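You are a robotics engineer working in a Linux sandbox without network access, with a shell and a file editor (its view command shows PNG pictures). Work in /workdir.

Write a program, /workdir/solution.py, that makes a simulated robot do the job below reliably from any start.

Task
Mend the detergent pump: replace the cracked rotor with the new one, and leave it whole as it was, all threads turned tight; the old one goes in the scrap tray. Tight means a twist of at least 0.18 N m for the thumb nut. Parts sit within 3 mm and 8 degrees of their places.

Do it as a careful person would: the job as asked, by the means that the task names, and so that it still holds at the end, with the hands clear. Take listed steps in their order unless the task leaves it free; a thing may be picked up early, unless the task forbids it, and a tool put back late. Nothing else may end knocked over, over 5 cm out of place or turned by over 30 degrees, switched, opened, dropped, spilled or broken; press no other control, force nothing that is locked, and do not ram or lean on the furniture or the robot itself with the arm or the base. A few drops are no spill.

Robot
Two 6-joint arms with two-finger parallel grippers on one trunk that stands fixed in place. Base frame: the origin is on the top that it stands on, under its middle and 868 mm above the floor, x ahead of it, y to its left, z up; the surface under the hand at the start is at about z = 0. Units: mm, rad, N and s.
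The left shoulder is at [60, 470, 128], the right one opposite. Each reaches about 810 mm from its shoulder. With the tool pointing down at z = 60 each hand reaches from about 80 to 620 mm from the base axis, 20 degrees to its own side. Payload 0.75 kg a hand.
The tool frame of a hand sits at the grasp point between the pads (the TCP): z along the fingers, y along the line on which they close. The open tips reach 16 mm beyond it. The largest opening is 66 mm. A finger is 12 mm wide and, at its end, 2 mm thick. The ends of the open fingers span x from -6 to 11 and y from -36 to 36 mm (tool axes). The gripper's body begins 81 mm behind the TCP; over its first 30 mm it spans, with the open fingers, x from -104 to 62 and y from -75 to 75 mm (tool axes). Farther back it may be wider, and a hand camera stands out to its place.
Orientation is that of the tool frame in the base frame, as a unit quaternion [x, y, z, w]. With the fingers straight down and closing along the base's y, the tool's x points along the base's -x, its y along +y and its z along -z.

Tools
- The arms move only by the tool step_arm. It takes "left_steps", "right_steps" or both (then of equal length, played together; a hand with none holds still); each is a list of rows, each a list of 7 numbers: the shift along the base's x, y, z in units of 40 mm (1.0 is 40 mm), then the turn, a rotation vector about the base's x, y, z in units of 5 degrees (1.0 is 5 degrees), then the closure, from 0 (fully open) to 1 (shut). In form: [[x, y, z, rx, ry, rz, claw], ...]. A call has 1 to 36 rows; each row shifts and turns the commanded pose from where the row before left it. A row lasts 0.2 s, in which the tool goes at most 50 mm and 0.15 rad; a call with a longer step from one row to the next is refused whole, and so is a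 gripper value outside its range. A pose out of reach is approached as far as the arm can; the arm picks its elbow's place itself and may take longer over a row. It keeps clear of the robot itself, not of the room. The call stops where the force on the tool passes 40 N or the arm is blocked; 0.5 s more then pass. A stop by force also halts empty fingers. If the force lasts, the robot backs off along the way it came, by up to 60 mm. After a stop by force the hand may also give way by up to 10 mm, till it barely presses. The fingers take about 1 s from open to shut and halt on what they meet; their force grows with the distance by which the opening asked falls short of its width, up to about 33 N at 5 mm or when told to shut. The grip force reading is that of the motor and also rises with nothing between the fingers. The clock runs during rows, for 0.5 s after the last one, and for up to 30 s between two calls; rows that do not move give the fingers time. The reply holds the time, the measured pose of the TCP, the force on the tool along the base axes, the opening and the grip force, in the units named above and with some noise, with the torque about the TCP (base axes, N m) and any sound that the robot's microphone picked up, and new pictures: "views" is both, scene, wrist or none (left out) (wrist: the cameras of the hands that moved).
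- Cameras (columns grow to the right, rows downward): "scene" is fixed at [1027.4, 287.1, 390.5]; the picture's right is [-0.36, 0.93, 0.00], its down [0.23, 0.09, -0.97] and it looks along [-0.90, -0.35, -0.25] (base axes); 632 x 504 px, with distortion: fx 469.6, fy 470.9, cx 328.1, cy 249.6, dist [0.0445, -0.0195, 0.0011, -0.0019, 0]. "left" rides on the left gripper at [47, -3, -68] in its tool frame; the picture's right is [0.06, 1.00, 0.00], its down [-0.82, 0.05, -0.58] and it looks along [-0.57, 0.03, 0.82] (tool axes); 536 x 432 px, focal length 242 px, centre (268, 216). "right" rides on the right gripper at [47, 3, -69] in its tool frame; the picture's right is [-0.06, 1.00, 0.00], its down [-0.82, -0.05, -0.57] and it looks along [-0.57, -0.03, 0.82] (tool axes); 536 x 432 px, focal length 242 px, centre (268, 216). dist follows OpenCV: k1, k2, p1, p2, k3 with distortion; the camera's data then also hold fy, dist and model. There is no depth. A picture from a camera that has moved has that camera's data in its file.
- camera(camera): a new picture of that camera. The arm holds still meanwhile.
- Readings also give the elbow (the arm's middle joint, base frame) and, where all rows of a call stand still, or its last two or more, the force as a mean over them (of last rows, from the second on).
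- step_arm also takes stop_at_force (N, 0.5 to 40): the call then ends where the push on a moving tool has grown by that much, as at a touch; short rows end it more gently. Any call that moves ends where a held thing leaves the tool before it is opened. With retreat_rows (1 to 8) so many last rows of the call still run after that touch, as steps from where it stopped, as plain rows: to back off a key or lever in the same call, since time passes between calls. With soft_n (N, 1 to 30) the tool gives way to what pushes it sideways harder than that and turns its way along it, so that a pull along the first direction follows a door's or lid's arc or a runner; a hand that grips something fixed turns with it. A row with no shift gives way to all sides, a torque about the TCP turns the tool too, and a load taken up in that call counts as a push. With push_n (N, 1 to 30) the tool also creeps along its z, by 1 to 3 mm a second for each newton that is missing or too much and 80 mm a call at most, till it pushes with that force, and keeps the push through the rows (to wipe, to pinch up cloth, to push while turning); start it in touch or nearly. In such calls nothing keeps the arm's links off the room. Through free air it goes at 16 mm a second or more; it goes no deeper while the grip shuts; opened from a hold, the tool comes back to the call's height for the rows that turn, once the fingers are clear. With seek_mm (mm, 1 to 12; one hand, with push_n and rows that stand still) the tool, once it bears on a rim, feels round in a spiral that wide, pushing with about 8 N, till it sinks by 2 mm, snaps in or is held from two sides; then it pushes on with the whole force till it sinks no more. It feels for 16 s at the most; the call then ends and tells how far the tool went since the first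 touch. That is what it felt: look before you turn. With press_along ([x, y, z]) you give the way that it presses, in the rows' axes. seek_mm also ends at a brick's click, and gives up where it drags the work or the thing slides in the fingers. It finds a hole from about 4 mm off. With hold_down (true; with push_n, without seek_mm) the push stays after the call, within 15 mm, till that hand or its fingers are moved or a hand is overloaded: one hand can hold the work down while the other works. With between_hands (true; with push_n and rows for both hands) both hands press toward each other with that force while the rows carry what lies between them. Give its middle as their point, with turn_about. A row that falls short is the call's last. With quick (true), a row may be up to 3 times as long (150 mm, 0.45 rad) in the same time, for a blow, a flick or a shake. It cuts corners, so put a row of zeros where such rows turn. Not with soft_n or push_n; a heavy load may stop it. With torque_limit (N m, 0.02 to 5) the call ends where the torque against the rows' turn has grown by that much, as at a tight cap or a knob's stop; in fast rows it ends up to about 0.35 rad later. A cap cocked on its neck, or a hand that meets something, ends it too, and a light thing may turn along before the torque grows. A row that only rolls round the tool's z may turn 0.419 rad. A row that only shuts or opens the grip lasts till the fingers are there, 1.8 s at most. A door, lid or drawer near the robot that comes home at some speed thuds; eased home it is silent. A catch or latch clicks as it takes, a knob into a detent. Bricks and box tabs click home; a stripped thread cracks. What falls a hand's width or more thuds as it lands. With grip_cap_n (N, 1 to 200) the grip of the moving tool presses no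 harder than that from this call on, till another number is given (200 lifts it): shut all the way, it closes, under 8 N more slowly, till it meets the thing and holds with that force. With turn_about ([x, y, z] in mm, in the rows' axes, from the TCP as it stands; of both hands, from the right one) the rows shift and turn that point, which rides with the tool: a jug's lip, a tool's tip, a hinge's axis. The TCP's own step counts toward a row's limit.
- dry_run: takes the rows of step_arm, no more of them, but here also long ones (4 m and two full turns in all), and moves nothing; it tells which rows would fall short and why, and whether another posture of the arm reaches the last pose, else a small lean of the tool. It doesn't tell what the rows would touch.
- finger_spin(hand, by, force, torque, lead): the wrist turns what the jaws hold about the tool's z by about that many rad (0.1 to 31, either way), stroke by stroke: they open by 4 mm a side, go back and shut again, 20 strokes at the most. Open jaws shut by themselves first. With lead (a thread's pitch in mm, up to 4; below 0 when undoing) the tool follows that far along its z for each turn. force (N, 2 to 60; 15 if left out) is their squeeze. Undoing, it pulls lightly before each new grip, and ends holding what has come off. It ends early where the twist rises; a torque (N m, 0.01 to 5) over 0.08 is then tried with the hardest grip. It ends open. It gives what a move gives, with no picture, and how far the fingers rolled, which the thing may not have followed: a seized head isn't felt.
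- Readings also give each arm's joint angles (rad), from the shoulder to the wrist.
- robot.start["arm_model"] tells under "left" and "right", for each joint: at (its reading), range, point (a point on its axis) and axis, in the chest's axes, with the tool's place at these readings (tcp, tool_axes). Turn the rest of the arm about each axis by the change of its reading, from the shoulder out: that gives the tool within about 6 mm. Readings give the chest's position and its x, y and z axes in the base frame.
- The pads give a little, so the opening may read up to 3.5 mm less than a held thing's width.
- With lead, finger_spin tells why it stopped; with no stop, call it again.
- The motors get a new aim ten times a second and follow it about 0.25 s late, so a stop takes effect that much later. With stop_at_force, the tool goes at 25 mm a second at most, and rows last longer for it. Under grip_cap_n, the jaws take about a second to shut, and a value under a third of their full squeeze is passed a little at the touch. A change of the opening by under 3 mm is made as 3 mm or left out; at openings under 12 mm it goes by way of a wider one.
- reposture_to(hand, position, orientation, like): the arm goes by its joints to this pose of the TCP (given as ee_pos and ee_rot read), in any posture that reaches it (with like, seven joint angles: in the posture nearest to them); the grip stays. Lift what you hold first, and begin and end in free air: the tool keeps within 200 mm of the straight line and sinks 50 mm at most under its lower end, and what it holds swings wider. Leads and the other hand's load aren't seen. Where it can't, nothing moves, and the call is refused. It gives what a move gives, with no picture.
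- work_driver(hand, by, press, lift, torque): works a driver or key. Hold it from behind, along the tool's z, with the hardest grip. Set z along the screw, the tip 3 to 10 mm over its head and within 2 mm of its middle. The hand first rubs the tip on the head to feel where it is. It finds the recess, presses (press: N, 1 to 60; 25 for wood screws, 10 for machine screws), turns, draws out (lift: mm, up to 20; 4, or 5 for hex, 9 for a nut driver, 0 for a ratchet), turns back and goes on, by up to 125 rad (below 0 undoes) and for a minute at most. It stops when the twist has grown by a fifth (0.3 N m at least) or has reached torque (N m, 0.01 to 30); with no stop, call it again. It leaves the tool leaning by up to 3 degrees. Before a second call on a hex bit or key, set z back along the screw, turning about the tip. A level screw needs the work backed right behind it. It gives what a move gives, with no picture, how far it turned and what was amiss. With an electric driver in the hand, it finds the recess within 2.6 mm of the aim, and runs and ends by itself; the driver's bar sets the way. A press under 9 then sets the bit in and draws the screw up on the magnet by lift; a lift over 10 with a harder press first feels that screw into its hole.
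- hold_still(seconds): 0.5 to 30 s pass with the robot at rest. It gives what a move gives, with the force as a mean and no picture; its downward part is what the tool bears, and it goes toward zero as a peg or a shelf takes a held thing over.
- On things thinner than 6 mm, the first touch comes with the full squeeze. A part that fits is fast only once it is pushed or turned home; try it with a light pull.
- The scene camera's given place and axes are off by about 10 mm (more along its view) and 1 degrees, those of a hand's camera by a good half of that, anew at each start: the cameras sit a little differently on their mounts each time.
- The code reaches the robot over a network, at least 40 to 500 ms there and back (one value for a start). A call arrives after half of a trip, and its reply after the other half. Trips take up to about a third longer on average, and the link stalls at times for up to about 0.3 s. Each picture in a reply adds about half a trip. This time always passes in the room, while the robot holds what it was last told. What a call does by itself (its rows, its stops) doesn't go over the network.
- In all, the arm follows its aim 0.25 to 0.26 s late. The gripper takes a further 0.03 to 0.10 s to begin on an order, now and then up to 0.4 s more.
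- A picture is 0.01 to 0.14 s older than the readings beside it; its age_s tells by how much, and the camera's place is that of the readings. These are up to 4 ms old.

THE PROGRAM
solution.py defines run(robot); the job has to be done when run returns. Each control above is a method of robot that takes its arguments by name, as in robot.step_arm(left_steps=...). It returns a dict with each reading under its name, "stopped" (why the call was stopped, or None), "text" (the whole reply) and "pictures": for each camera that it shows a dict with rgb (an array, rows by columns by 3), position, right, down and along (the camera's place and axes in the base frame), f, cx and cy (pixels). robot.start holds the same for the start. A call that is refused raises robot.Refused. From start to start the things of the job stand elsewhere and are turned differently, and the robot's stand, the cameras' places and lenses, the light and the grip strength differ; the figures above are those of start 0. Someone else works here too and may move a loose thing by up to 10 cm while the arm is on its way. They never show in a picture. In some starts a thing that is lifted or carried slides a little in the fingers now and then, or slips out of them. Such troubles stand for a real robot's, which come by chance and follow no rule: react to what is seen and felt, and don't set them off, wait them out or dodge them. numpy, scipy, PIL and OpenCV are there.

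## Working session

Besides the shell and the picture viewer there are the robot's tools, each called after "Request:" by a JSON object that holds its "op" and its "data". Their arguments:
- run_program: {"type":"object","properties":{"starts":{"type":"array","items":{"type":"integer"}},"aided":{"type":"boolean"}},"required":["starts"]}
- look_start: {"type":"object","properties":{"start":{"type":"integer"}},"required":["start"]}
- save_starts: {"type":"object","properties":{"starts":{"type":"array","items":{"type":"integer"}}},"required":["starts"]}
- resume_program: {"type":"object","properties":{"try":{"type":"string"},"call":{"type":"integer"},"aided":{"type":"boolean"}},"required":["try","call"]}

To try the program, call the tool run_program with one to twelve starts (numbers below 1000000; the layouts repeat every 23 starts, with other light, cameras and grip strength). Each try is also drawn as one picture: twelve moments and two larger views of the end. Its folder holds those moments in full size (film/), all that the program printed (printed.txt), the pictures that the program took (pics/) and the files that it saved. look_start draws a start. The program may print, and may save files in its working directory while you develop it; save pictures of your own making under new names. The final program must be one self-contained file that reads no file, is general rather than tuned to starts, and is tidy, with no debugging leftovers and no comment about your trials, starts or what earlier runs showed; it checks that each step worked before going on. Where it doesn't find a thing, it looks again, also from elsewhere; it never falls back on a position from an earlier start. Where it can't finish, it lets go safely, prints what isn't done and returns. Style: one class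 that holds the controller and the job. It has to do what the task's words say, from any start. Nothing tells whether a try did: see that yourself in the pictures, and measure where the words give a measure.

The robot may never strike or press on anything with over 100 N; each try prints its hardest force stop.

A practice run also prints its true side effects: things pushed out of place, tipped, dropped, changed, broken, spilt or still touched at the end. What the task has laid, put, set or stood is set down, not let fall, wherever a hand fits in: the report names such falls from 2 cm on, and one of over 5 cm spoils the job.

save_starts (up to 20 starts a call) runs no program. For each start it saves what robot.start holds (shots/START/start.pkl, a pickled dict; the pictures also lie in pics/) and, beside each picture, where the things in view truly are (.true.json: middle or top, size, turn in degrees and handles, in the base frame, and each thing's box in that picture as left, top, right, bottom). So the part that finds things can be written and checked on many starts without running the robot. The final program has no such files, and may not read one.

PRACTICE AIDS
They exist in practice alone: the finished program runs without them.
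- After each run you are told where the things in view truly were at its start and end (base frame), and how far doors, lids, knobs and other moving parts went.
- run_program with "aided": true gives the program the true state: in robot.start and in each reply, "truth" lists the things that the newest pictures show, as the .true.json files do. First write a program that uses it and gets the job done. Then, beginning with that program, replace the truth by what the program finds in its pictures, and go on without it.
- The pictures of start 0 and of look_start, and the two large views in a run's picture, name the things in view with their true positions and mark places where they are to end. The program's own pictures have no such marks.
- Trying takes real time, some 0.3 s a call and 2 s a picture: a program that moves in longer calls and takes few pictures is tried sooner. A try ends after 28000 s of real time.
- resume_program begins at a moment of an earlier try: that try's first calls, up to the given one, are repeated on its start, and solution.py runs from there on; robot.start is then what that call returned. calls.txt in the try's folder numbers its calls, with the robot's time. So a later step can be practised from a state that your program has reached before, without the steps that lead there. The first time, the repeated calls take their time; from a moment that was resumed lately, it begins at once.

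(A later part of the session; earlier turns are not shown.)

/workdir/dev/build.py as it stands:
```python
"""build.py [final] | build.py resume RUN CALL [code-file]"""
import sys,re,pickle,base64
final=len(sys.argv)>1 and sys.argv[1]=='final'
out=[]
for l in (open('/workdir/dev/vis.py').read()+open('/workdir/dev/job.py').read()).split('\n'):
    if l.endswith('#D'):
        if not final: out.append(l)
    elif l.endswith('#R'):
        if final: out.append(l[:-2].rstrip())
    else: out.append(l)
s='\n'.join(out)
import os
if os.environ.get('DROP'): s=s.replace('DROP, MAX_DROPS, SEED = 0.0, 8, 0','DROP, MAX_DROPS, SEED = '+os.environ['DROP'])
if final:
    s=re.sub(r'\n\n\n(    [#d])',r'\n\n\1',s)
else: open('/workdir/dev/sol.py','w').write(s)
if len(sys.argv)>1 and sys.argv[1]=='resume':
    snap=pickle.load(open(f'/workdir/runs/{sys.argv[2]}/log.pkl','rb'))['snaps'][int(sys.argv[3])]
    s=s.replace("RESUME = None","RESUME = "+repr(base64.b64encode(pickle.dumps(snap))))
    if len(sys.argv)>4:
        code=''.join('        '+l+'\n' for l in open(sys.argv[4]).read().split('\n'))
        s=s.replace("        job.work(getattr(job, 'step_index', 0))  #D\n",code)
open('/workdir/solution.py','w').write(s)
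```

```bash
cd /workdir && cat dev/vis.py; ls runs | tail -20
```

```text
"""Replaces the cracked rotor of a detergent pump.

The left arm does the work. Its camera finds each part by fitting the part's outline to the picture, and the pump's
outline in each picture tells where the hand truly is. A part that has slipped or been moved is sought and taken again.
"""
from contextlib import suppress
from itertools import combinations, product

import cv2
import numpy as np
from scipy.ndimage import gaussian_filter1d
from scipy.spatial.transform import Rotation


# ---------------------------------------------------------------- poses (4 x 4, mm)

def pose(position=(0, 0, 0), turn=(0, 0, 0)):
    frame = np.eye(4)
    frame[:3, :3] = cv2.Rodrigues(np.array(turn, float))[0]
    frame[:3, 3] = position
    return frame


def inverse(frame):
    return np.linalg.inv(frame)


def carried(frame, points):
    return np.asarray(points, float) @ frame[:3, :3].T + frame[:3, 3]


def nudged(frame, change):
    """Shifts a frame and turns it about its own origin, both in the parent's axes."""
    moved = pose(frame[:3, 3] + change[:3], change[3:6])
    moved[:3, :3] = moved[:3, :3] @ frame[:3, :3]
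    return moved


def gap(frame, base):
    """The change with which nudged() takes base to frame."""
    turn = Rotation.from_matrix(frame[:3, :3] @ base[:3, :3].T).as_rotvec()
    return np.r_[frame[:3, 3] - base[:3, 3], turn]


def raised(frame, height):
    return pose((0, 0, height)) @ frame


def heading(frame):
    """The yaw of a level thing or of a hand that points down."""
    return np.arctan2(-frame[0, 1], frame[1, 1])


def tilt(frame):
    """The angle by which a thing is off upright."""
    return np.arccos(np.clip(frame[2, 2], -1, 1))


def apart(frame, other):
    """The distance between two frames, seen from above."""
    return np.linalg.norm(frame[:2, 3] - other[:2, 3])


def wrapped(angle, period=2 * np.pi):
    return (angle + period / 2) % period - period / 2


def hand_at(position, yaw):
    return pose(position, (0, 0, yaw)) @ pose(turn=(0, np.pi, 0))


# ---------------------------------------------------------------- shapes
# A shape is a list of convex parts (points, colour channels), from back to front.
# A part's outline is sought where its channels fall off outward; without channels it only hides.

def slab(size_x, size_y, corner, heights, centre=(0, 0)):
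    angles = np.linspace(0, np.pi / 2, 11)
    arc = np.c_[np.cos(angles), np.sin(angles)] * corner + (size_x / 2 - corner, size_y / 2 - corner)
    ring = np.vstack([arc * signs for signs in ((1, 1), (1, -1), (-1, 1), (-1, -1))]) + centre
    return np.vstack([np.c_[ring, np.full(len(ring), z)] for z in heights])


def disc(radius, heights, centre=(0, 0)):
    return slab(2 * radius, 2 * radius, radius, heights, centre)


def rounded_box(size_x, size_y, height, edge):
    insets = [(edge * (1 - np.cos(a)), edge * (1 - np.sin(a))) for a in np.linspace(0, np.pi / 2, 5)]
    return np.vstack([slab(size_x - 2 * side, size_y - 2 * side, edge - side, (top, height - top))
                      for side, top in insets])


def finger_shape(opening):
    parts = []
    for side in (-1, 1):
        tip = np.array([(9.05, side * (opening / 2 + 0.1), 16), (-1.65, side * (opening / 2 + 0.1), 16)])
        back = np.array([(0.19, side * 0.47, -1), (-0.365, side * 0.097, -1)])
        parts.append((np.vstack([tip, tip + 26 * back]), ('finger',)))
        parts.append((np.vstack([tip + 24 * back, tip + 62 * back]), ()))
    return parts


def rotor_shape(colour):
    return [(disc(6.1, (0.5, 10.2), (0, -16.05)), ('grey',)),
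            (disc(6.1, (0.5, 10.2), (0, 16.05)), ('grey',)),
            (rounded_box(16.6, 28.4, 11.5, 0.8), (colour,)),
            (np.vstack([disc(7.05, (11.5, 27.3)), disc(6.4, (28,))]), (colour,))]


def placed(shape, position):
    return [(points + position, channels) for points, channels in shape]


def pump_shape(rotor, has_cover, nut_heights):
    parts = [(slab(24, 164, 1, (0, 3.1)), ('blue',)), (rounded_box(89.7, 119.7, 50.3, 4.2), ('blue',))]
    if not has_cover:
        parts.append((disc(27.85, (50.3, 63.7)), ('pale',)))
        parts += [(disc(6.85, (50.3, 64), (0, stud)), ('pale',)) for stud in STUDS.values()]
    parts += [(slab(30, 7, 1, (53, 60), (-28, side)), ()) for side in (-14, 14)]
    if has_cover:
        parts += placed(COVER_SHAPE, (0, 0, COVER_SEAT))
    if rotor:
        knob = disc(7.05, (NUT_SEAT if has_cover else 61.5, 77.3))
        parts.append((np.vstack([knob, disc(6.4, (78,))]), (THINGS[rotor]['colour'],)))
    else:
        parts.append((slab(7.45, 7.45, 0.7, (60.7,)), ('bright',)))
    for nut, stud in STUDS.items():
        if nut in nut_heights:
            parts += placed(NUT_SHAPE[1:3], (0, stud, NUT_SEAT + nut_heights[nut]))
        else:
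            parts += [(disc(3, (64, 80), (0, stud)), ()), (disc(2.1, (82.1,), (0, stud)), ('bright',))]
    return parts


STUDS = {'first nut': -42, 'second nut': 42}
ROTOR_SEAT, COVER_SEAT, NUT_SEAT, TRAY_FLOOR = 50, 64, 74, 4
NUT_SHAPE = [(disc(7.5, (0, 7)), ('dark',)),
             (np.vstack([disc(12.3, (7.5, 14.1)), disc(10.75, (16,))]), ('dark',)),
             (disc(3.37, (16,)), ('hole',)),
             (disc(3.37, (0,)), ('hole',))]
COVER_SHAPE = [(slab(56, 110, 12.4, (10,)), ('pale', 'misty'))]
TRAY_SHAPE = [(slab(100, 80, 7, (0, 25)), ('red',))]

# size: of the bounding box; colour: how its pixels are told; tilts: rough ways in which it may lie (rad);
# width: between the fingers; waist: the height above its foot at which the pads take it.
NUT = {'shape': NUT_SHAPE, 'size': (26, 26, 16), 'colour': 'black', 'width': 25, 'waist': 11,
       'tilts': ((0, 0), (0.9, 0), (1.57, 0), (2.3, 0), (3.14, 0))}
ROTOR = {'size': (17, 44, 28), 'width': 14, 'waist': 22,
         'tilts': ((0, 0), (0, 0.8), (0, 1.6), (0, 2.4), (0, 3.14), (0.8, 0), (1.6, 0), (2.4, 0))}
THINGS = {
    'first nut': NUT,
    'second nut': NUT,
    'cover': {'shape': COVER_SHAPE, 'size': (56, 110, 10), 'colour': 'misty', 'width': 56, 'waist': 8.5,
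              'tilts': ((0, 0), (0.5, 0), (1, 0), (0, 0.5), (0, 1))},
    'old rotor': {**ROTOR, 'shape': rotor_shape('orange'), 'colour': 'orange'},
    'new rotor': {**ROTOR, 'shape': rotor_shape('green'), 'colour': 'green'},
    'tray': {'shape': TRAY_SHAPE, 'size': (100, 80, 25), 'colour': 'red', 'tilts': ((0, 0),)},
}


def solid(name, frame):
    """Points on a thing's surface."""
    parts = [(slab(56, 110, 12.4, (0, 10)), ())] if name == 'cover' else THINGS[name]['shape']
    return carried(frame, np.vstack([points for points, _ in parts]))


def middle(name, frame):
    """A level frame at a thing's middle."""
    return pose(carried(frame, (0, 0, THINGS[name]['size'][2] / 2)))


# ---------------------------------------------------------------- pictures

def colour_gains(rgb):
    """The factors that make the bare table grey."""
    pixels = rgb[:200:4, ::4].reshape(-1, 3).astype(np.float32)
    plain = (pixels.min(1) > 0.65 * pixels.max(1)) & (pixels.min(1) > 70) & (pixels.max(1) < 245)
    if plain.sum() < 100:
        return np.ones(3, np.float32)
    return 1 / np.median(pixels[plain] / pixels[plain].mean(1, keepdims=True), 0)


def make_view(picture, gains):
    """A picture's lens and its colour channels."""
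    red, green, blue = cv2.split(picture['rgb'].astype(np.float32) * gains)
    grey = (red + green + blue) / 3
    return {'focal': picture['f'], 'centre': np.array([picture['cx'], picture['cy']]) - 0.5,
            'size': np.array(grey.shape[::-1]), 'hidden': [],
            'rgb': cv2.GaussianBlur(cv2.merge([red, green, blue]), (0, 0), 1),
            'bright': grey, 'dark': -grey, 'hole': -grey, 'finger': -grey, 'grey': -green, 'blue': -red,
            'misty': 4 * np.minimum(cv2.GaussianBlur((green + blue) / 2 - red, (0, 0), 1.2), 14),
            'pale': red - blue, 'orange': green - blue, 'green': green - (red + blue) / 2, 'red': red - green,
            'blueness': (blue - red) / (blue + red + 20)}


def colour_mask(view, colour):
    red, green, blue = cv2.split(view['rgb'] + 10)
    most, least = view['rgb'].max(2) + 10, view['rgb'].min(2) + 10
    table = np.percentile(most[:200], 65)
    if colour == 'blue':
        return (blue > 1.5 * red) & (blue > 1.15 * green)
    if colour == 'green':
        return (green > 1.22 * red) & (green > 1.15 * blue)
    if colour == 'red':
        return (red > 1.7 * green) & (green < 1.25 * blue)
    if colour == 'orange':
        return (red > 1.15 * green) & (green > 1.2 * blue)
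    if colour in ('black', 'dim'):
        return (most < (0.52 if colour == 'black' else 0.62) * table) & (least > 0.75 * most)
    if colour == 'misty':
        red, green, blue = cv2.split(cv2.GaussianBlur(view['rgb'], (0, 0), 1.5) + 1)
        tinted = (green > 1.02 * red) & (blue > 1.02 * red) & (blue < 1.3 * red)
        over_tray = (red > 1.08 * green) & (red < 1.3 * green) & (blue > 0.97 * green)
        return (tinted | over_tray) & (most > 0.45 * table)
    smooth = cv2.GaussianBlur(view['bright'], (0, 0), 1.5)
    return (least > 0.8 * most) & (most > 0.4 * table) & (np.hypot(*np.gradient(smooth)) < 6)


def without(mask, polygons, margin):
    """A mask from which these polygons, widened by margin pixels, are wiped."""
    mask = mask.astype(np.uint8)
    for polygon in polygons:
        corners = np.clip(np.round(polygon), -5000, 5000).astype(np.int32)
        cv2.fillConvexPoly(mask, corners, 0)
        cv2.polylines(mask, [corners], True, 0, 2 * margin + 1)
    return mask


def blobs(view, colour, known=()):
    """The pixels of each patch of a colour that is neither the hand nor a known thing."""
    mask = without(colour_mask(view, colour), view['hidden'] + list(known), 1)
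    if colour == 'black':
        floor = cv2.morphologyEx(colour_mask(view, 'dim').astype(np.uint8), cv2.MORPH_CLOSE, np.ones((5, 5)))
        mask &= 1 - cv2.morphologyEx(floor, cv2.MORPH_OPEN, cv2.getStructuringElement(cv2.MORPH_ELLIPSE, (65, 65)))
    mask = cv2.morphologyEx(mask, cv2.MORPH_OPEN, np.ones((5, 5) if colour == 'misty' else (3, 3)))
    count, labels, stats, _ = cv2.connectedComponentsWithStats(mask)
    return [np.argwhere(labels == label)[:, ::-1] for label in range(1, count) if stats[label, cv2.CC_STAT_AREA] > 25]


def on_level(view, pixels, height):
    """Where the rays through these pixels meet a level plane."""
    rays = np.c_[(pixels - view['centre']) / view['focal'], np.ones(len(pixels))] @ view['camera'][:3, :3].T
    eye = view['camera'][:3, 3]
    return eye + rays * (height - eye[2]) / np.minimum(rays[:, 2:], -0.05)


def patch_of(view, pixels, height):
    """A blob laid on a level plane: a frame at its middle with y along it, its breadth and its length."""
    centre, sides, angle = cv2.minAreaRect(on_level(view, pixels, height)[:, :2].astype(np.float32))
    yaw = np.radians(angle) + (np.pi / 2 if sides[0] > sides[1] else 0)
    return pose((*centre, height), (0, 0, wrapped(yaw, np.pi))), min(sides), max(sides)


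def project(view, points):
    return view['centre'] + view['focal'] * points[:, :2] / np.maximum(points[:, 2:], 5)


def hull(pixels):
    """The indices of the convex hull, ordered so that outward() points out of it."""
    return cv2.convexHull(pixels.astype(np.float32), returnPoints=False)[:, 0]


def outward(polygon):
    sides = np.roll(polygon, -1, 0) - polygon
    lengths = np.linalg.norm(sides, axis=1) + 1e-9
    return np.c_[sides[:, 1], -sides[:, 0]] / lengths[:, None], lengths


def silhouettes(view, shape, frame):
    """The polygon of each part of a shape whose frame is given in the camera's."""
    pixels = [project(view, carried(frame, points)) for points, _ in shape]
    return [part[hull(part)] for part in pixels]


def covered(polygon, pixels, margin=1.5):
    normals, _ = outward(polygon)
    return (pixels @ normals.T - (polygon * normals).sum(1) < margin).all(1)


def outline(view, points, frame):
    """Samples along a part's outline: its own points, their pixels and their outward normals."""
    seen = carried(frame, points)
    order = hull(project(view, seen))
    normals, lengths = outward(project(view, seen[order]))
    ends = np.cumsum(lengths)
    count = int(np.clip(ends[-1] / 4, 12, 150))
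    along = (np.arange(count) + 0.5) * ends[-1] / count
    side = np.searchsorted(ends, along)
    first, second = points[order[side]], points[np.roll(order, -1)[side]]
    samples = second + (first - second) * ((ends[side] - along) / lengths[side])[:, None]
    seen = carried(frame, samples)
    pixels = project(view, seen)
    shown = (seen[:, 2] > 20) & (pixels > 3).all(1) & (pixels < view['size'] - 4).all(1)
    return samples[shown], pixels[shown], normals[side][shown]


def find_edges(view, channels, pixels, normals, reach):
    """The best edge within reach pixels along each normal, and whether there is one."""
    steps = np.arange(-reach - 3, reach + 3.01, 0.5)
    grid = (pixels[:, None] + normals[:, None] * steps[:, None]).astype(np.float32)

    def profile(name):
        return cv2.remap(view[name], grid[..., 0], grid[..., 1], cv2.INTER_LINEAR, None, cv2.BORDER_REPLICATE)

    fall = np.max([-2 * gaussian_filter1d(profile(name), 1.6, order=1) for name in channels], 0)
    inner = fall[:, 6:-6]
    peak = (inner >= fall[:, 5:-7]) & (inner > fall[:, 7:-5]) & (inner > 2.5)
    if channels == ('blue',):
        blueness = profile('blueness')
        peak &= (blueness[:, :-12] > 0.17) & (blueness[:, 12:] < 0.08)
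    if channels == ('finger',):
        peak &= profile('bright')[:, 12:] > 70
    merit = peak * np.sqrt(np.abs(inner)) * np.exp(-0.5 * (steps[6:-6] / reach) ** 2)
    best = merit.argmax(1) + 6
    before, top, after = (fall[np.arange(len(pixels)), best + k] for k in (-1, 0, 1))
    offset = steps[best] + 0.25 * np.clip((before - after) / np.minimum(before - 2 * top + after, -1e-6), -1, 1)
    return pixels + normals * offset[:, None], merit.max(1) > 0


def match_shape(view, shape, frame, reach):
    """Pairs the visible outline of a shape with edges in the picture: its points, the edges and their normals."""
    eye_height = inverse(frame)[2, 3]
    shape = [(points, channels) for points, channels in shape
             if channels != ('hole',) or (eye_height > points[0, 2]) == (points[0, 2] > 0)]
    polygons = silhouettes(view, shape, frame)
    pairs, visible = [np.zeros((0, 7))], 0
    for index, (points, channels) in enumerate(shape):
        if not channels:
            continue
        samples, pixels, normals = outline(view, points, frame)
        free = np.ones(len(pixels), bool)
        for polygon in view['hidden'] + [polygons[other] for other, part in enumerate(shape)
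                                         if other > index or (other < index and part[1] == channels)]:
            free &= ~covered(polygon, pixels)
        if free.any():
            edges, found = find_edges(view, channels, pixels[free], normals[free], reach)
            pairs.append(np.c_[samples[free], edges, normals[free]][found])
            visible += free.sum()
    return np.split(np.vstack(pairs), (3, 5), axis=1), visible


def misfit(view, frame, samples, edges, normals):
    """For each sample, how it moves across its edge as the frame is nudged, and how far it lies off it."""
    seen = carried(frame, samples)
    depth = np.maximum(seen[:, 2:], 5)
    slope = np.c_[normals, -(normals * seen[:, :2]).sum(1) / depth[:, 0]] * view['focal'] / depth
    return np.c_[slope, np.cross(seen - frame[:3, 3], slope)], ((project(view, seen) - edges) * normals).sum(1)


def fit_shape(views, shape, frames_of, prior, covariance, reaches, start=None):
    """Fits the numbers from which frames_of() makes a shape's frame in the camera's of each view.

    Returns them, their covariance, the number of outline samples that lie on edges, and their share.
    """
    numbers = np.array(prior if start is None else start, float)
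    weight = np.linalg.inv(covariance)
    for reach in reaches:
        frames = frames_of(numbers)
        chains = np.array([[gap(moved, frame) / 1e-4 for moved, frame in zip(frames_of(numbers + step), frames)]
                           for step in np.eye(len(numbers)) * 1e-4]).transpose(1, 2, 0)
        pairs, visible = zip(*(match_shape(view, shape, frame, reach) for view, frame in zip(views, frames)))
        for scale in reach / np.array([2, 3, 4, 5]):
            slopes, misses = zip(*(misfit(view, frame, *pair)
                                   for view, frame, pair in zip(views, frames_of(numbers), pairs)))
            jacobian = np.vstack([slope @ chain for slope, chain in zip(slopes, chains)])
            miss = np.concatenate(misses)
            trust = 1 / (1 + (miss / max(scale, 0.8)) ** 2) ** 2
            normal = jacobian.T @ (jacobian * trust[:, None]) + weight
            numbers = numbers - np.linalg.solve(normal, jacobian.T @ (trust * miss) + weight @ (numbers - prior))
    good = int((np.abs(miss) < 1.2).sum())
    return numbers, np.linalg.inv(normal), good, good / max(sum(visible), 1)
027_start38
027_start40
027_start42
027_start44
028_start34
029_start34
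029_start45
029_start46
029_start47
029_start48
029_start49
029_start50
029_start51
030_start45
031_start46
032_start48
033_start46
034_start46
035_start46
036_start46
```

```bash
cd /workdir && sed -i '/if DRY: self.note/d; /^DRY = False  #D/d' dev/job.py && cp dev/job.py dev/job_v5.py && DROP="0.3, 3, 7" python3 dev/build.py && python3 -c "import ast;ast.parse(open('solution.py').read())" && grep -n "DROP, MAX" solution.py
```

```text
1698:DROP, MAX_DROPS, SEED = 0.3, 3, 7  #D
```

Request:
{"op": "run_program", "data": {"starts": [52,53,54,55,56,57,58,59], "aided": true}}

```text
start 52: the program ran to its end; ended at 889 s after 559 calls; force stops 0; side effects: none; picture: runs/037_start52/film.png
truly, at the start (base frame, mm): new rotor middle [99.0, 55.0, 14.0], turned -144.0 degrees; pump cover middle [170.0, 220.0, 69.0], turned -90.0 degrees; thumb nut middle [170.0, 262.0, 82.0], turned -90.0 degrees; thumb nut middle [170.0, 178.0, 82.0], turned -90.0 degrees; cracked rotor middle [170.0, 220.0, 64.0], turned -90.0 degrees; scrap tray top [81.0, 269.0, 4.0], turned -92.0 degrees; large wooden board middle [454.0, -413.0, 6.0], turned -90.0 degrees; main switch middle [409.0, 446.0, 73.0], turned to 0.0 degrees (shut 0.0, open 90.0); belt switch middle [409.0, 385.0, 73.0], turned to 0.0 degrees (shut 0.0, open 50.0); green wash button middle [409.0, 329.0, 68.0], slid to -0.0 (shut 0.0, open 4.0); fork middle [440.0, -271.0, 25.0], turned 68.0 degrees; red stop button middle [409.0, 287.0, 68.0], slid to -0.0 (shut 0.0, open 4.0); fork middle [491.0, -252.0, 22.0], turned 144.0 degrees
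truly, at the end (base frame, mm): new rotor middle [170.0, 220.0, 64.0], turned -91.0 degrees; pump cover middle [169.0, 220.0, 69.0], turned -90.0 degrees; thumb nut middle [170.0, 262.0, 82.0], turned 25.0 degrees; thumb nut middle [170.0, 178.0, 82.0], turned -84.0 degrees; cracked rotor middle [80.0, 268.0, 18.0], turned -123.0 degrees; scrap tray top [81.0, 268.0, 4.0], turned -92.0 degrees; large wooden board middle [454.0, -413.0, 6.0], turned -90.0 degrees; scrap tray middle [81.0, 268.0, 13.0], turned -92.0 degrees; fork middle [440.0, -271.0, 25.0], turned 68.0 degrees; red stop button middle [409.0, 287.0, 68.0], slid to -0.0 (shut 0.0, open 4.0); green wash button middle [409.0, 329.0, 68.0], slid to -0.0 (shut 0.0, open 4.0); fork middle [491.0, -252.0, 22.0], turned 144.0 degrees; belt switch middle [409.0, 385.0, 73.0], turned to 0.0 degrees (shut 0.0, open 50.0); main switch middle [409.0, 446.0, 73.0], turned to 0.0 degrees (shut 0.0, open 90.0)
truly, parts that move: main switch turns from 0 (shut) to 90 (open) degrees: 0 at the start, 0 to 0 on the way, 0 at the end; belt switch turns from 0 (shut) to 50 (open) degrees: 0 at the start, 0 to 0 on the way, 0 at the end; green wash button slides from 0 (shut) to 4 (open) mm: -0 at the start, -0 to -0 on the way, -0 at the end; red stop button slides from 0 (shut) to 4 (open) mm: -0 at the start, -0 to -0 on the way, -0 at the end
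The first nut is tight at 0.35 N m.
The second nut is tight at 0.37 N m.
The pump is mended, and the cracked rotor lies in the tray.

start 53: the program ran to its end; ended at 806 s after 604 calls; force stops 0; side effects: none; picture: runs/037_start53/film.png
truly, at the start (base frame, mm): new rotor middle [253.0, 294.0, 14.0], turned -74.0 degrees; pump cover middle [170.0, 270.0, 69.0], turned -90.0 degrees; thumb nut middle [170.0, 312.0, 82.0], turned -90.0 degrees; thumb nut middle [170.0, 228.0, 82.0], turned -90.0 degrees; cracked rotor middle [170.0, 270.0, 64.0], turned -90.0 degrees; scrap tray top [103.0, 146.0, 4.0], turned 171.0 degrees; large wooden board middle [454.0, -363.0, 6.0], turned -90.0 degrees; red stop button middle [409.0, 337.0, 68.0], slid to -0.0 (shut 0.0, open 4.0); green wash button middle [409.0, 379.0, 68.0], slid to -0.0 (shut 0.0, open 4.0); belt switch middle [409.0, 435.0, 73.0], turned to 0.0 degrees (shut 0.0, open 50.0); main switch middle [409.0, 496.0, 73.0], turned to 0.0 degrees (shut 0.0, open 90.0); fork middle [440.0, -221.0, 25.0], turned 68.0 degrees; fork middle [491.0, -202.0, 22.0], turned 144.0 degrees; scrap tray middle [103.0, 146.0, 13.0], turned 171.0 degrees
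truly, at the end (base frame, mm): new rotor middle [170.0, 270.0, 64.0], turned -90.0 degrees; pump cover middle [170.0, 271.0, 69.0], turned -91.0 degrees; thumb nut middle [170.0, 312.0, 82.0], turned -6.0 degrees; thumb nut middle [170.0, 228.0, 82.0], turned -141.0 degrees; cracked rotor middle [104.0, 148.0, 18.0], turned -99.0 degrees; scrap tray top [103.0, 146.0, 4.0], turned 171.0 degrees; large wooden board middle [454.0, -363.0, 6.0], turned -90.0 degrees; scrap tray middle [103.0, 146.0, 13.0], turned 171.0 degrees; red stop button middle [409.0, 337.0, 68.0], slid to -0.0 (shut 0.0, open 4.0); green wash button middle [409.0, 379.0, 68.0], slid to -0.0 (shut 0.0, open 4.0); fork middle [440.0, -221.0, 25.0], turned 68.0 degrees; belt switch middle [409.0, 435.0, 73.0], turned to 0.0 degrees (shut 0.0, open 50.0); fork middle [491.0, -202.0, 22.0], turned 144.0 degrees; main switch middle [409.0, 496.0, 73.0], turned to 0.0 degrees (shut 0.0, open 90.0)
truly, parts that move: red stop button slides from 0 (shut) to 4 (open) mm: -0 at the start, -0 to -0 on the way, -0 at the end; green wash button slides from 0 (shut) to 4 (open) mm: -0 at the start, -0 to -0 on the way, -0 at the end; belt switch turns from 0 (shut) to 50 (open) degrees: 0 at the start, 0 to 0 on the way, 0 at the end; main switch turns from 0 (shut) to 90 (open) degrees: 0 at the start, 0 to 0 on the way, 0 at the end
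The first nut is tight at 0.38 N m.
The second nut is tight at 0.39 N m.
The pump is mended, and the cracked rotor lies in the tray.

start 54: the program ran to its end; ended at 1133 s after 734 calls; force stops 0; side effects: none; picture: runs/037_start54/film.png
truly, at the start (base frame, mm): new rotor middle [297.0, 66.0, 14.0], turned -33.0 degrees; pump cover middle [270.0, 270.0, 69.0], turned -90.0 degrees; thumb nut middle [270.0, 312.0, 82.0], turned -90.0 degrees; thumb nut middle [270.0, 228.0, 82.0], turned -90.0 degrees; cracked rotor middle [270.0, 270.0, 64.0], turned -90.0 degrees; scrap tray top [226.0, 382.0, 4.0], turned -152.0 degrees; large wooden board middle [554.0, -363.0, 6.0], turned -90.0 degrees; belt switch middle [509.0, 435.0, 73.0], turned to 0.0 degrees (shut 0.0, open 50.0); main switch middle [509.0, 496.0, 73.0], turned to 0.0 degrees (shut 0.0, open 90.0); scrap tray middle [226.0, 382.0, 13.0], turned -152.0 degrees; fork middle [540.0, -221.0, 25.0], turned 68.0 degrees; green wash button middle [509.0, 379.0, 68.0], slid to -0.0 (shut 0.0, open 4.0); red stop button middle [509.0, 337.0, 68.0], slid to -0.0 (shut 0.0, open 4.0); fork middle [591.0, -202.0, 22.0], turned 144.0 degrees
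truly, at the end (base frame, mm): new rotor middle [270.0, 270.0, 64.0], turned -90.0 degrees; pump cover middle [270.0, 270.0, 69.0], turned -89.0 degrees; thumb nut middle [270.0, 312.0, 82.0], turned -9.0 degrees; thumb nut middle [270.0, 228.0, 82.0], turned -81.0 degrees; cracked rotor middle [225.0, 382.0, 18.0], turned -32.0 degrees; scrap tray top [226.0, 382.0, 4.0], turned -152.0 degrees; scrap tray middle [226.0, 382.0, 13.0], turned -152.0 degrees; large wooden board middle [554.0, -363.0, 6.0], turned -90.0 degrees; red stop button middle [509.0, 337.0, 68.0], slid to -0.0 (shut 0.0, open 4.0); green wash button middle [509.0, 379.0, 68.0], slid to -0.0 (shut 0.0, open 4.0); belt switch middle [509.0, 435.0, 73.0], turned to 0.0 degrees (shut 0.0, open 50.0); fork middle [540.0, -221.0, 25.0], turned 68.0 degrees; top bench drawer unit drawer middle [168.0, 250.0, -124.0], slid to 0.0 (shut 0.0, open 475.0); main switch middle [509.0, 496.0, 73.0], turned to 0.0 degrees (shut 0.0, open 90.0); fork middle [591.0, -202.0, 22.0], turned 144.0 degrees
truly, parts that move: belt switch turns from 0 (shut) to 50 (open) degrees: 0 at the start, 0 to 0 on the way, 0 at the end; main switch turns from 0 (shut) to 90 (open) degrees: 0 at the start, 0 to 0 on the way, 0 at the end; green wash button slides from 0 (shut) to 4 (open) mm: -0 at the start, -0 to -0 on the way, -0 at the end; red stop button slides from 0 (shut) to 4 (open) mm: -0 at the start, -0 to -0 on the way, -0 at the end; top bench drawer unit drawer slides from 0 (shut) to 475 (open) mm: 0 at the start, 0 to 0 on the way, 0 at the end
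242 scrap_rotor: stopped in row 2 : the held thing left t
344 fit_cover: stopped in row 5 : the held thing left t
417 fit_cover: stopped in row 5 : the held thing left t
The first nut is tight at 0.40 N m.
The second nut is tight at 0.37 N m.
The pump is mended, and the cracked rotor lies in the tray.

start 55: the program ran to its end; ended at 777 s after 570 calls; force stops 0; side effects: none; picture: runs/037_start55/film.png
truly, at the start (base frame, mm): new rotor middle [181.0, 102.0, 14.0], turned -171.0 degrees; pump cover middle [270.0, 220.0, 69.0], turned -90.0 degrees; thumb nut middle [270.0, 262.0, 82.0], turned -90.0 degrees; thumb nut middle [270.0, 178.0, 82.0], turned -90.0 degrees; cracked rotor middle [270.0, 220.0, 64.0], turned -90.0 degrees; scrap tray top [359.0, 232.0, 4.0], turned 94.0 degrees; large wooden board middle [554.0, -413.0, 6.0], turned -90.0 degrees; belt switch middle [509.0, 385.0, 73.0], turned to 0.0 degrees (shut 0.0, open 50.0); green wash button middle [509.0, 329.0, 68.0], slid to -0.0 (shut 0.0, open 4.0); main switch middle [509.0, 446.0, 73.0], turned to 0.0 degrees (shut 0.0, open 90.0); fork middle [540.0, -271.0, 25.0], turned 68.0 degrees; red stop button middle [509.0, 287.0, 68.0], slid to -0.0 (shut 0.0, open 4.0); scrap tray middle [359.0, 232.0, 13.0], turned 94.0 degrees; fork middle [591.0, -252.0, 22.0], turned 144.0 degrees
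truly, at the end (base frame, mm): new rotor middle [270.0, 220.0, 64.0], turned -91.0 degrees; pump cover middle [270.0, 220.0, 69.0], turned -91.0 degrees; thumb nut middle [270.0, 262.0, 82.0], turned -94.0 degrees; thumb nut middle [270.0, 178.0, 82.0], turned 101.0 degrees; cracked rotor middle [359.0, 229.0, 18.0], turned -88.0 degrees; scrap tray top [359.0, 232.0, 4.0], turned 94.0 degrees; scrap tray middle [359.0, 232.0, 13.0], turned 94.0 degrees; large wooden board middle [554.0, -413.0, 6.0], turned -90.0 degrees; red stop button middle [509.0, 287.0, 68.0], slid to -0.0 (shut 0.0, open 4.0); green wash button middle [509.0, 329.0, 68.0], slid to -0.0 (shut 0.0, open 4.0); fork middle [540.0, -271.0, 25.0], turned 68.0 degrees; belt switch middle [509.0, 385.0, 73.0], turned to 0.0 degrees (shut 0.0, open 50.0); fork middle [591.0, -252.0, 22.0], turned 144.0 degrees
truly, parts that move: belt switch turns from 0 (shut) to 50 (open) degrees: 0 at the start, 0 to 0 on the way, 0 at the end; green wash button slides from 0 (shut) to 4 (open) mm: -0 at the start, -0 to -0 on the way, -0 at the end; main switch turns from 0 (shut) to 90 (open) degrees: 0 at the start, 0 to 0 on the way, 0 at the end; red stop button slides from 0 (shut) to 4 (open) mm: -0 at the start, -0 to -0 on the way, -0 at the end
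The first nut is tight at 0.36 N m.
The second nut is tight at 0.38 N m.
The pump is mended, and the cracked rotor lies in the tray.

start 56: the program ran to its end; ended at 964 s after 607 calls; force stops 0; side effects: none; picture: runs/037_start56/film.png
truly, at the start (base frame, mm): new rotor middle [409.0, 5.0, 14.0], turned -25.0 degrees; pump cover middle [320.0, 220.0, 69.0], turned -90.0 degrees; thumb nut middle [320.0, 262.0, 82.0], turned -90.0 degrees; thumb nut middle [320.0, 178.0, 82.0], turned -90.0 degrees; cracked rotor middle [320.0, 220.0, 64.0], turned -90.0 degrees; scrap tray top [310.0, 390.0, 4.0], turned -90.0 degrees; scrap tray middle [310.0, 390.0, 13.0], turned -90.0 degrees; large wooden board middle [604.0, -413.0, 6.0], turned -90.0 degrees; belt switch middle [559.0, 385.0, 73.0], turned to 0.0 degrees (shut 0.0, open 50.0); main switch middle [559.0, 446.0, 73.0], turned to 0.0 degrees (shut 0.0, open 90.0); green wash button middle [559.0, 329.0, 68.0], slid to -0.0 (shut 0.0, open 4.0); red stop button middle [559.0, 287.0, 68.0], slid to -0.0 (shut 0.0, open 4.0); fork middle [641.0, -252.0, 22.0], turned 144.0 degrees
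truly, at the end (base frame, mm): new rotor middle [320.0, 220.0, 64.0], turned -90.0 degrees; pump cover middle [320.0, 220.0, 69.0], turned -90.0 degrees; thumb nut middle [320.0, 262.0, 82.0], turned -12.0 degrees; thumb nut middle [320.0, 178.0, 82.0], turned 93.0 degrees; cracked rotor middle [308.0, 387.0, 18.0], turned -62.0 degrees; scrap tray top [310.0, 391.0, 4.0], turned -90.0 degrees; scrap tray middle [310.0, 391.0, 13.0], turned -90.0 degrees; red stop button middle [559.0, 287.0, 68.0], slid to -0.0 (shut 0.0, open 4.0); large wooden board middle [604.0, -413.0, 6.0], turned -90.0 degrees; green wash button middle [559.0, 329.0, 68.0], slid to -0.0 (shut 0.0, open 4.0); belt switch middle [559.0, 385.0, 73.0], turned to 0.0 degrees (shut 0.0, open 50.0); fork middle [590.0, -271.0, 25.0], turned 68.0 degrees; fork middle [641.0, -252.0, 22.0], turned 144.0 degrees
truly, parts that move: belt switch turns from 0 (shut) to 50 (open) degrees: 0 at the start, 0 to 0 on the way, 0 at the end; main switch turns from 0 (shut) to 90 (open) degrees: 0 at the start, 0 to 0 on the way, 0 at the end; green wash button slides from 0 (shut) to 4 (open) mm: -0 at the start, -0 to -0 on the way, -0 at the end; red stop button slides from 0 (shut) to 4 (open) mm: -0 at the start, -0 to -0 on the way, -0 at the end
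The first nut is tight at 0.36 N m.
The second nut is tight at 0.35 N m.
The pump is mended, and the cracked rotor lies in the tray.

start 57: the program ran to its end; ended at 876 s after 566 calls; force stops 0; side effects: none; picture: runs/037_start57/film.png
truly, at the start (base frame, mm): new rotor middle [488.0, 85.0, 14.0], turned 2.0 degrees; pump cover middle [320.0, 220.0, 69.0], turned -90.0 degrees; thumb nut middle [320.0, 262.0, 82.0], turned -90.0 degrees; thumb nut middle [320.0, 178.0, 82.0], turned -90.0 degrees; cracked rotor middle [320.0, 220.0, 64.0], turned -90.0 degrees; scrap tray top [381.0, 335.0, 4.0], turned -53.0 degrees; large wooden board middle [604.0, -413.0, 6.0], turned -90.0 degrees; scrap tray middle [381.0, 335.0, 13.0], turned -53.0 degrees; fork middle [590.0, -271.0, 25.0], turned 68.0 degrees; belt switch middle [559.0, 385.0, 73.0], turned to 0.0 degrees (shut 0.0, open 50.0); green wash button middle [559.0, 329.0, 68.0], slid to -0.0 (shut 0.0, open 4.0); red stop button middle [559.0, 287.0, 68.0], slid to -0.0 (shut 0.0, open 4.0); main switch middle [559.0, 446.0, 73.0], turned to 0.0 degrees (shut 0.0, open 90.0); fork middle [641.0, -252.0, 22.0], turned 144.0 degrees
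truly, at the end (base frame, mm): new rotor middle [523.0, 57.0, 14.0], turned -47.0 degrees; pump cover middle [407.0, 217.0, 5.0], turned -97.0 degrees; thumb nut middle [450.0, 221.0, 8.0], turned 1.0 degrees; thumb nut middle [215.0, 219.0, 8.0], turned 21.0 degrees; cracked rotor middle [381.0, 338.0, 18.0], turned -83.0 degrees; scrap tray top [381.0, 335.0, 4.0], turned -53.0 degrees; large wooden board middle [604.0, -413.0, 6.0], turned -90.0 degrees; fork middle [590.0, -271.0, 25.0], turned 68.0 degrees; fork middle [641.0, -252.0, 22.0], turned 144.0 degrees; scrap tray middle [381.0, 335.0, 13.0], turned -53.0 degrees
truly, parts that move: belt switch turns from 0 (shut) to 50 (open) degrees: 0 at the start, 0 to 0 on the way, 0 at the end; green wash button slides from 0 (shut) to 4 (open) mm: -0 at the start, -0 to -0 on the way, -0 at the end; red stop button slides from 0 (shut) to 4 (open) mm: -0 at the start, -0 to -0 on the way, -0 at the end; main switch turns from 0 (shut) to 90 (open) degrees: 0 at the start, 0 to 0 on the way, 0 at the end
301 fit_rotor: the new rotor was not found
336 fit_rotor: the new rotor was not found
361 fit_rotor: the new rotor was not found
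386 fit_rotor: the new rotor was not found
410 fit_rotor: the new rotor was not found
434 fit_rotor: the new rotor was not found
464 fit_rotor: the new rotor was not found
488 fit_rotor: the new rotor was not found
512 fit_rotor: the new rotor was not found
542 fit_rotor: the new rotor was not found
566 fit_rotor: the new rotor was not found
Not done: step 7: the new rotor was not found

start 58: the program ran to its end; ended at 1119 s after 703 calls; force stops 0; side effects: none; picture: runs/037_start58/film.png
truly, at the start (base frame, mm): new rotor middle [274.0, 82.0, 14.0], turned 93.0 degrees; pump cover middle [270.0, 220.0, 69.0], turned -90.0 degrees; thumb nut middle [270.0, 262.0, 82.0], turned -90.0 degrees; thumb nut middle [270.0, 178.0, 82.0], turned -90.0 degrees; cracked rotor middle [270.0, 220.0, 64.0], turned -90.0 degrees; scrap tray top [219.0, 342.0, 4.0], turned -99.0 degrees; large wooden board middle [554.0, -413.0, 6.0], turned -90.0 degrees; belt switch middle [509.0, 385.0, 73.0], turned to 0.0 degrees (shut 0.0, open 50.0); main switch middle [509.0, 446.0, 73.0], turned to 0.0 degrees (shut 0.0, open 90.0); green wash button middle [509.0, 329.0, 68.0], slid to -0.0 (shut 0.0, open 4.0); red stop button middle [509.0, 287.0, 68.0], slid to -0.0 (shut 0.0, open 4.0); scrap tray middle [219.0, 342.0, 13.0], turned -99.0 degrees; fork middle [540.0, -271.0, 25.0], turned 68.0 degrees; fork middle [591.0, -252.0, 22.0], turned 144.0 degrees
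truly, at the end (base frame, mm): new rotor middle [270.0, 220.0, 64.0], turned -90.0 degrees; pump cover middle [269.0, 220.0, 69.0], turned -90.0 degrees; thumb nut middle [270.0, 262.0, 82.0], turned -172.0 degrees; thumb nut middle [270.0, 178.0, 82.0], turned 96.0 degrees; cracked rotor middle [217.0, 341.0, 18.0], turned -70.0 degrees; scrap tray top [219.0, 342.0, 4.0], turned -99.0 degrees; scrap tray middle [219.0, 342.0, 13.0], turned -99.0 degrees; large wooden board middle [554.0, -413.0, 6.0], turned -90.0 degrees; red stop button middle [509.0, 287.0, 68.0], slid to -0.0 (shut 0.0, open 4.0); green wash button middle [509.0, 329.0, 68.0], slid to -0.0 (shut 0.0, open 4.0); fork middle [540.0, -271.0, 25.0], turned 68.0 degrees; belt switch middle [509.0, 385.0, 73.0], turned to 0.0 degrees (shut 0.0, open 50.0); fork middle [591.0, -252.0, 22.0], turned 144.0 degrees; main switch middle [509.0, 446.0, 73.0], turned to 0.0 degrees (shut 0.0, open 90.0)
truly, parts that move: belt switch turns from 0 (shut) to 50 (open) degrees: 0 at the start, 0 to 0 on the way, 0 at the end; main switch turns from 0 (shut) to 90 (open) degrees: 0 at the start, 0 to 0 on the way, 0 at the end; green wash button slides from 0 (shut) to 4 (open) mm: -0 at the start, -0 to -0 on the way, -0 at the end; red stop button slides from 0 (shut) to 4 (open) mm: -0 at the start, -0 to -0 on the way, -0 at the end
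325 fit_rotor: the new rotor has been moved
The first nut is tight at 0.35 N m.
The second nut is tight at 0.35 N m.
The pump is mended, and the cracked rotor lies in the tray.

start 59: the program ran to its end; ended at 1131 s after 742 calls; force stops 0; side effects: none; picture: runs/037_start59/film.png
truly, at the start (base frame, mm): new rotor middle [330.0, 114.0, 14.0], turned 147.0 degrees; pump cover middle [270.0, 270.0, 69.0], turned -90.0 degrees; thumb nut middle [270.0, 312.0, 82.0], turned -90.0 degrees; thumb nut middle [270.0, 228.0, 82.0], turned -90.0 degrees; cracked rotor middle [270.0, 270.0, 64.0], turned -90.0 degrees; scrap tray top [213.0, 143.0, 4.0], turned -98.0 degrees; large wooden board middle [554.0, -363.0, 6.0], turned -90.0 degrees; belt switch middle [509.0, 435.0, 73.0], turned to 0.0 degrees (shut 0.0, open 50.0); green wash button middle [509.0, 379.0, 68.0], slid to -0.0 (shut 0.0, open 4.0); main switch middle [509.0, 496.0, 73.0], turned to 0.0 degrees (shut 0.0, open 90.0); red stop button middle [509.0, 337.0, 68.0], slid to -0.0 (shut 0.0, open 4.0); fork middle [540.0, -221.0, 25.0], turned 68.0 degrees; fork middle [591.0, -202.0, 22.0], turned 144.0 degrees; scrap tray middle [213.0, 143.0, 13.0], turned -98.0 degrees
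truly, at the end (base frame, mm): new rotor middle [270.0, 270.0, 64.0], turned 90.0 degrees; pump cover middle [270.0, 271.0, 69.0], turned -90.0 degrees; thumb nut middle [270.0, 312.0, 82.0], turned 4.0 degrees; thumb nut middle [270.0, 228.0, 82.0], turned -80.0 degrees; cracked rotor middle [208.0, 142.0, 18.0], turned -99.0 degrees; scrap tray top [213.0, 143.0, 4.0], turned -98.0 degrees; scrap tray middle [213.0, 143.0, 13.0], turned -98.0 degrees; large wooden board middle [554.0, -363.0, 6.0], turned -90.0 degrees; red stop button middle [509.0, 337.0, 68.0], slid to -0.0 (shut 0.0, open 4.0); green wash button middle [509.0, 379.0, 68.0], slid to -0.0 (shut 0.0, open 4.0); belt switch middle [509.0, 435.0, 73.0], turned to 0.0 degrees (shut 0.0, open 50.0); fork middle [540.0, -221.0, 25.0], turned 68.0 degrees; fork middle [591.0, -202.0, 22.0], turned 144.0 degrees
truly, parts that move: belt switch turns from 0 (shut) to 50 (open) degrees: 0 at the start, 0 to 0 on the way, 0 at the end; green wash button slides from 0 (shut) to 4 (open) mm: -0 at the start, -0 to -0 on the way, -0 at the end; main switch turns from 0 (shut) to 90 (open) degrees: 0 at the start, 0 to 0 on the way, 0 at the end; red stop button slides from 0 (shut) to 4 (open) mm: -0 at the start, -0 to -0 on the way, -0 at the end
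255 remove_nut: stopped in row 4 : the held thing left t
The first nut is tight at 0.36 N m.
The second nut is tight at 0.38 N m.
The pump is mended, and the cracked rotor lies in the tray.
```

```bash
cd /workdir && cat dev/ev.sh; W=200 dev/ev.sh 037_start57 0 340 "STEP|FAILED|found|inspect|candidate|remeasure|pick|DROP|!!" | tail -70
```

```text
#!/bin/bash
# ev.sh RUN [from] [to] : events
awk -v a=${2:-0} -v b=${3:-99999} '$1>=a && $1<=b' /workdir/runs/$1/notes.txt | grep -E "${4:-DROP|FAILED|found (first|second|cover|old|new)|regrasp|drag}" | sed -E 's/ +/ /g; s/the arm was stopped: stopped in row [0-9]+ \(left hand\): //; s/; the commanded pose.*//; s/^ ?([0-9]+) [0-9.]+/\1/; s/(\.[0-9])[0-9]/\1/g' | cut -c1-${W:-170}
22 STEP locate new rotor
26 inspect new rotor [491.6 94.1 14. ] 12 [([488.0, 85.0, 14.0], 2.0, 0)]
30 candidate new rotor [490.6 88.1 16.1 ] low 1.7 tilt 1.4 yaw -86.3 91 0.8
30 candidate new rotor [491.0 88.3 16.0] low 1.5 tilt 2.8 yaw 93.0 91 0.8
30 candidate new rotor [490.9 88.0 15.8] low 1.6 tilt 0.9 yaw -86.7 89 0.8
30 candidate new rotor [490.4 87.2 0. ] low -14.6 tilt 172.9 yaw -87.1 69 0.7
30 found new rotor [490.6 88.1 15.5 ] tilt 0. yaw -86.3 rel [ 165.9 -137.0 1.5 ] [([488.0, 85.0, 14.0], 2.0, 0)]
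30 STEP remove_nut first nut
113 STEP remove_nut second nut
194 STEP remove_cover
213 DROP cover [ -3.1 -87.9 124.5 0.0 0.1 -97.3 ]
213 FAILED remove_cover dropped
220 inspect cover [442.2 111.6 5. ] 0 [([407.0, 217.0, 5.0], -97.0, 0)]
222 inspect cover [412.2 222.4 5. ] 3 [([407.0, 217.0, 5.0], -97.0, 0)]
226 candidate cover [409.6 220.7 4.8] low -0.3 tilt 0.1 yaw -6.6 200 0.9
226 candidate cover [414.5 217.3 24.2] low 0.8 tilt 45.0 yaw -6.7 95 0.4
226 candidate cover [405.3 226.0 56.9] low 6.9 tilt 59.2 yaw 82.0 72 0.3
226 found cover [409.6 220.7 5. ] tilt 0. yaw -6.6 rel [86.5 -3.5 0. ] [([407.0, 217.0, 5.0], -97.0, 0)]
226 STEP remove_cover
226 STEP scrap_rotor
228 remeasure tray [ 60.9 115.3 -1.5 -0. 0.0 -53.3 ] 118 1.
245 remeasure tray [ 59.1 113.8 -0.7 -0.0 0.0 -53.6] 115 0.9
255 remeasure tray [ 61.1 115.2 -1.5 -0.0 0.0 -53.3] 115 1.
257 STEP fit_rotor
259 remeasure new rotor [ 166.0 -137.5 1.1 -0.0 -0. -87.6] 32 0.8
259 pick new rotor [ 166.0 -137.5 1.1 -0.0 -0. -87.6] merit 24.8 room 70.5 hold up [ 0. 0. -1.] hand lean 0.
262 remeasure new rotor [ 166. -137.4 0.5 0. -0. -87.7] 58 0.9
265 remeasure new rotor [ 165.9 -137.7 0.3 0.0 -0. -87.6 ] 71 1.
273 !! ['heard: thud']
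273 DROP new rotor [ 129.2 -102.4 136.1 0.4 0.4 1.6]
273 FAILED fit_rotor dropped
281 inspect new rotor [527.8 61.2 14. ] 12 [([523.0, 57.0, 14.0], -47.0, 0)]
281 candidate new rotor [529.4 59.5 5.6] low -12.7 tilt 14.0 yaw 43.7 22 0.8
281 candidate new rotor [524.4 63.2 2.4] low -12.1 tilt 174.1 yaw 45.2 21 0.8
281 candidate new rotor [523.9 64.1 3.8] low -10.8 tilt 172.5 yaw 44.7 20 0.8
281 candidate new rotor [527.5 60. 12.7] low -1.4 tilt 0.7 yaw 44.4 18 0.8
285 inspect new rotor [529.9 62.9 14. ] 12 [([523.0, 57.0, 14.0], -47.0, 0)]
285 candidate new rotor [527. 60.1 -1.3] low -15.5 tilt 178.3 yaw 44.6 24 0.8
285 candidate new rotor [527.8 59.2 13.3] low -1.0 tilt 1.3 yaw 44.4 22 0.8
285 candidate new rotor [525.2 61.8 1.9] low -12.5 tilt 175.4 yaw -135.2 22 0.7
285 candidate new rotor [527.4 59.1 13.7] low -0.5 tilt 1.4 yaw -135.3 19 0.8
301 FAILED fit_rotor the new rotor was not found
305 inspect new rotor [527.0 61.2 14. ] 12 [([523.0, 57.0, 14.0], -47.0, 0)]
305 candidate new rotor [528.4 58.7 11.0] low -8.4 tilt 109.4 yaw -144.7 25 0.8
305 candidate new rotor [527.4 59.4 13.3 ] low -1.1 tilt 1.7 yaw -135.4 21 0.8
305 candidate new rotor [528.4 57.7 9.1] low -9.8 tilt 112.3 yaw -142.8 21 0.8
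305 candidate new rotor [525.3 62.2 1.3] low -13.1 tilt 175.0 yaw 45.2 22 0.7
309 inspect new rotor [530.3 60.7 14. ] 12 [([523.0, 57.0, 14.0], -47.0, 0)]
309 candidate new rotor [526.6 59.9 -1.7] low -15.8 tilt 179.3 yaw 44.4 24 0.8
309 candidate new rotor [525.8 60.8 -0.2 ] low -14.5 tilt 176.3 yaw -135.2 23 0.8
309 candidate new rotor [528.2 58.3 11.0] low -8.1 tilt 111.4 yaw -140.4 24 0.8
309 candidate new rotor [527.8 58.7 12.4] low -1.8 tilt 0.9 yaw 44.1 19 0.8
320 !! ["left hand out of reach, approached as far as the arm can: row 10 (row 10: the arm would meet the robot's body; short by 15.0 mm and 0.07 rad)"]
321 !! ["left hand out of reach, approached as far as the arm can: row 1 (row 1: the arm would meet the robot's body; short by 5.0 mm and 0.07 rad)"]
322 !! ["left hand out of reach, approached as far as the arm can: row 1 (row 1: the arm would meet the robot's body; short by 7.0 mm and 0.07 rad)"]
323 !! ["left hand out of reach, approached as far as the arm can: row 1 (row 1: the arm would meet the robot's body; short by 6.0 mm and 0.07 rad)"]
324 !! ["left hand out of reach, approached as far as the arm can: row 1 (row 1: the arm would meet the robot's body; short by 6.0 mm and 0.07 rad)"]
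325 !! ["left hand out of reach, approached as far as the arm can: row 1 (row 1: the arm would meet the robot's body; short by 6.0 mm and 0.07 rad)"]
327 !! ["left hand out of reach, approached as far as the arm can: row 3 (row 3: the arm would meet the robot's body; short by 26.0 mm and 0.02 rad)"]
328 !! ["left hand out of reach, approached as far as the arm can: row 1 (row 1: the arm would meet the robot's body; short by 5.0 mm and 0.0 rad)"]
329 !! ["left hand out of reach, approached as far as the arm can: row 1 (row 1: the arm would meet the robot's body; short by 6.0 mm and 0.07 rad)"]
330 !! ["left hand out of reach, approached as far as the arm can: row 1 (row 1: the arm would meet the robot's body; short by 7.0 mm and 0.07 rad)"]
331 !! ["left hand out of reach, approached as far as the arm can: row 1 (row 1: the arm would meet the robot's body; short by 6.0 mm and 0.07 rad)"]
332 !! ["left hand out of reach, approached as far as the arm can: row 1 (row 1: the arm would meet the robot's body; short by 7.0 mm and 0.07 rad)"]
336 FAILED fit_rotor the new rotor was not found
340 inspect new rotor [527.9 60.3 14. ] 12 [([523.0, 57.0, 14.0], -47.0, 0)]
340 candidate new rotor [525.7 62.1 1.1] low -13.4 tilt 173.7 yaw 45.5 23 0.8
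340 candidate new rotor [525.2 62.3 2.1] low -12.2 tilt 175.6 yaw -134.8 23 0.8
340 candidate new rotor [528.3 59.2 12.4] low -1.7 tilt 1.1 yaw 44.8 21 0.8
340 candidate new rotor [528.2 59.3 12.3] low -7.2 tilt 109.5 yaw -139.0 22 0.7
```

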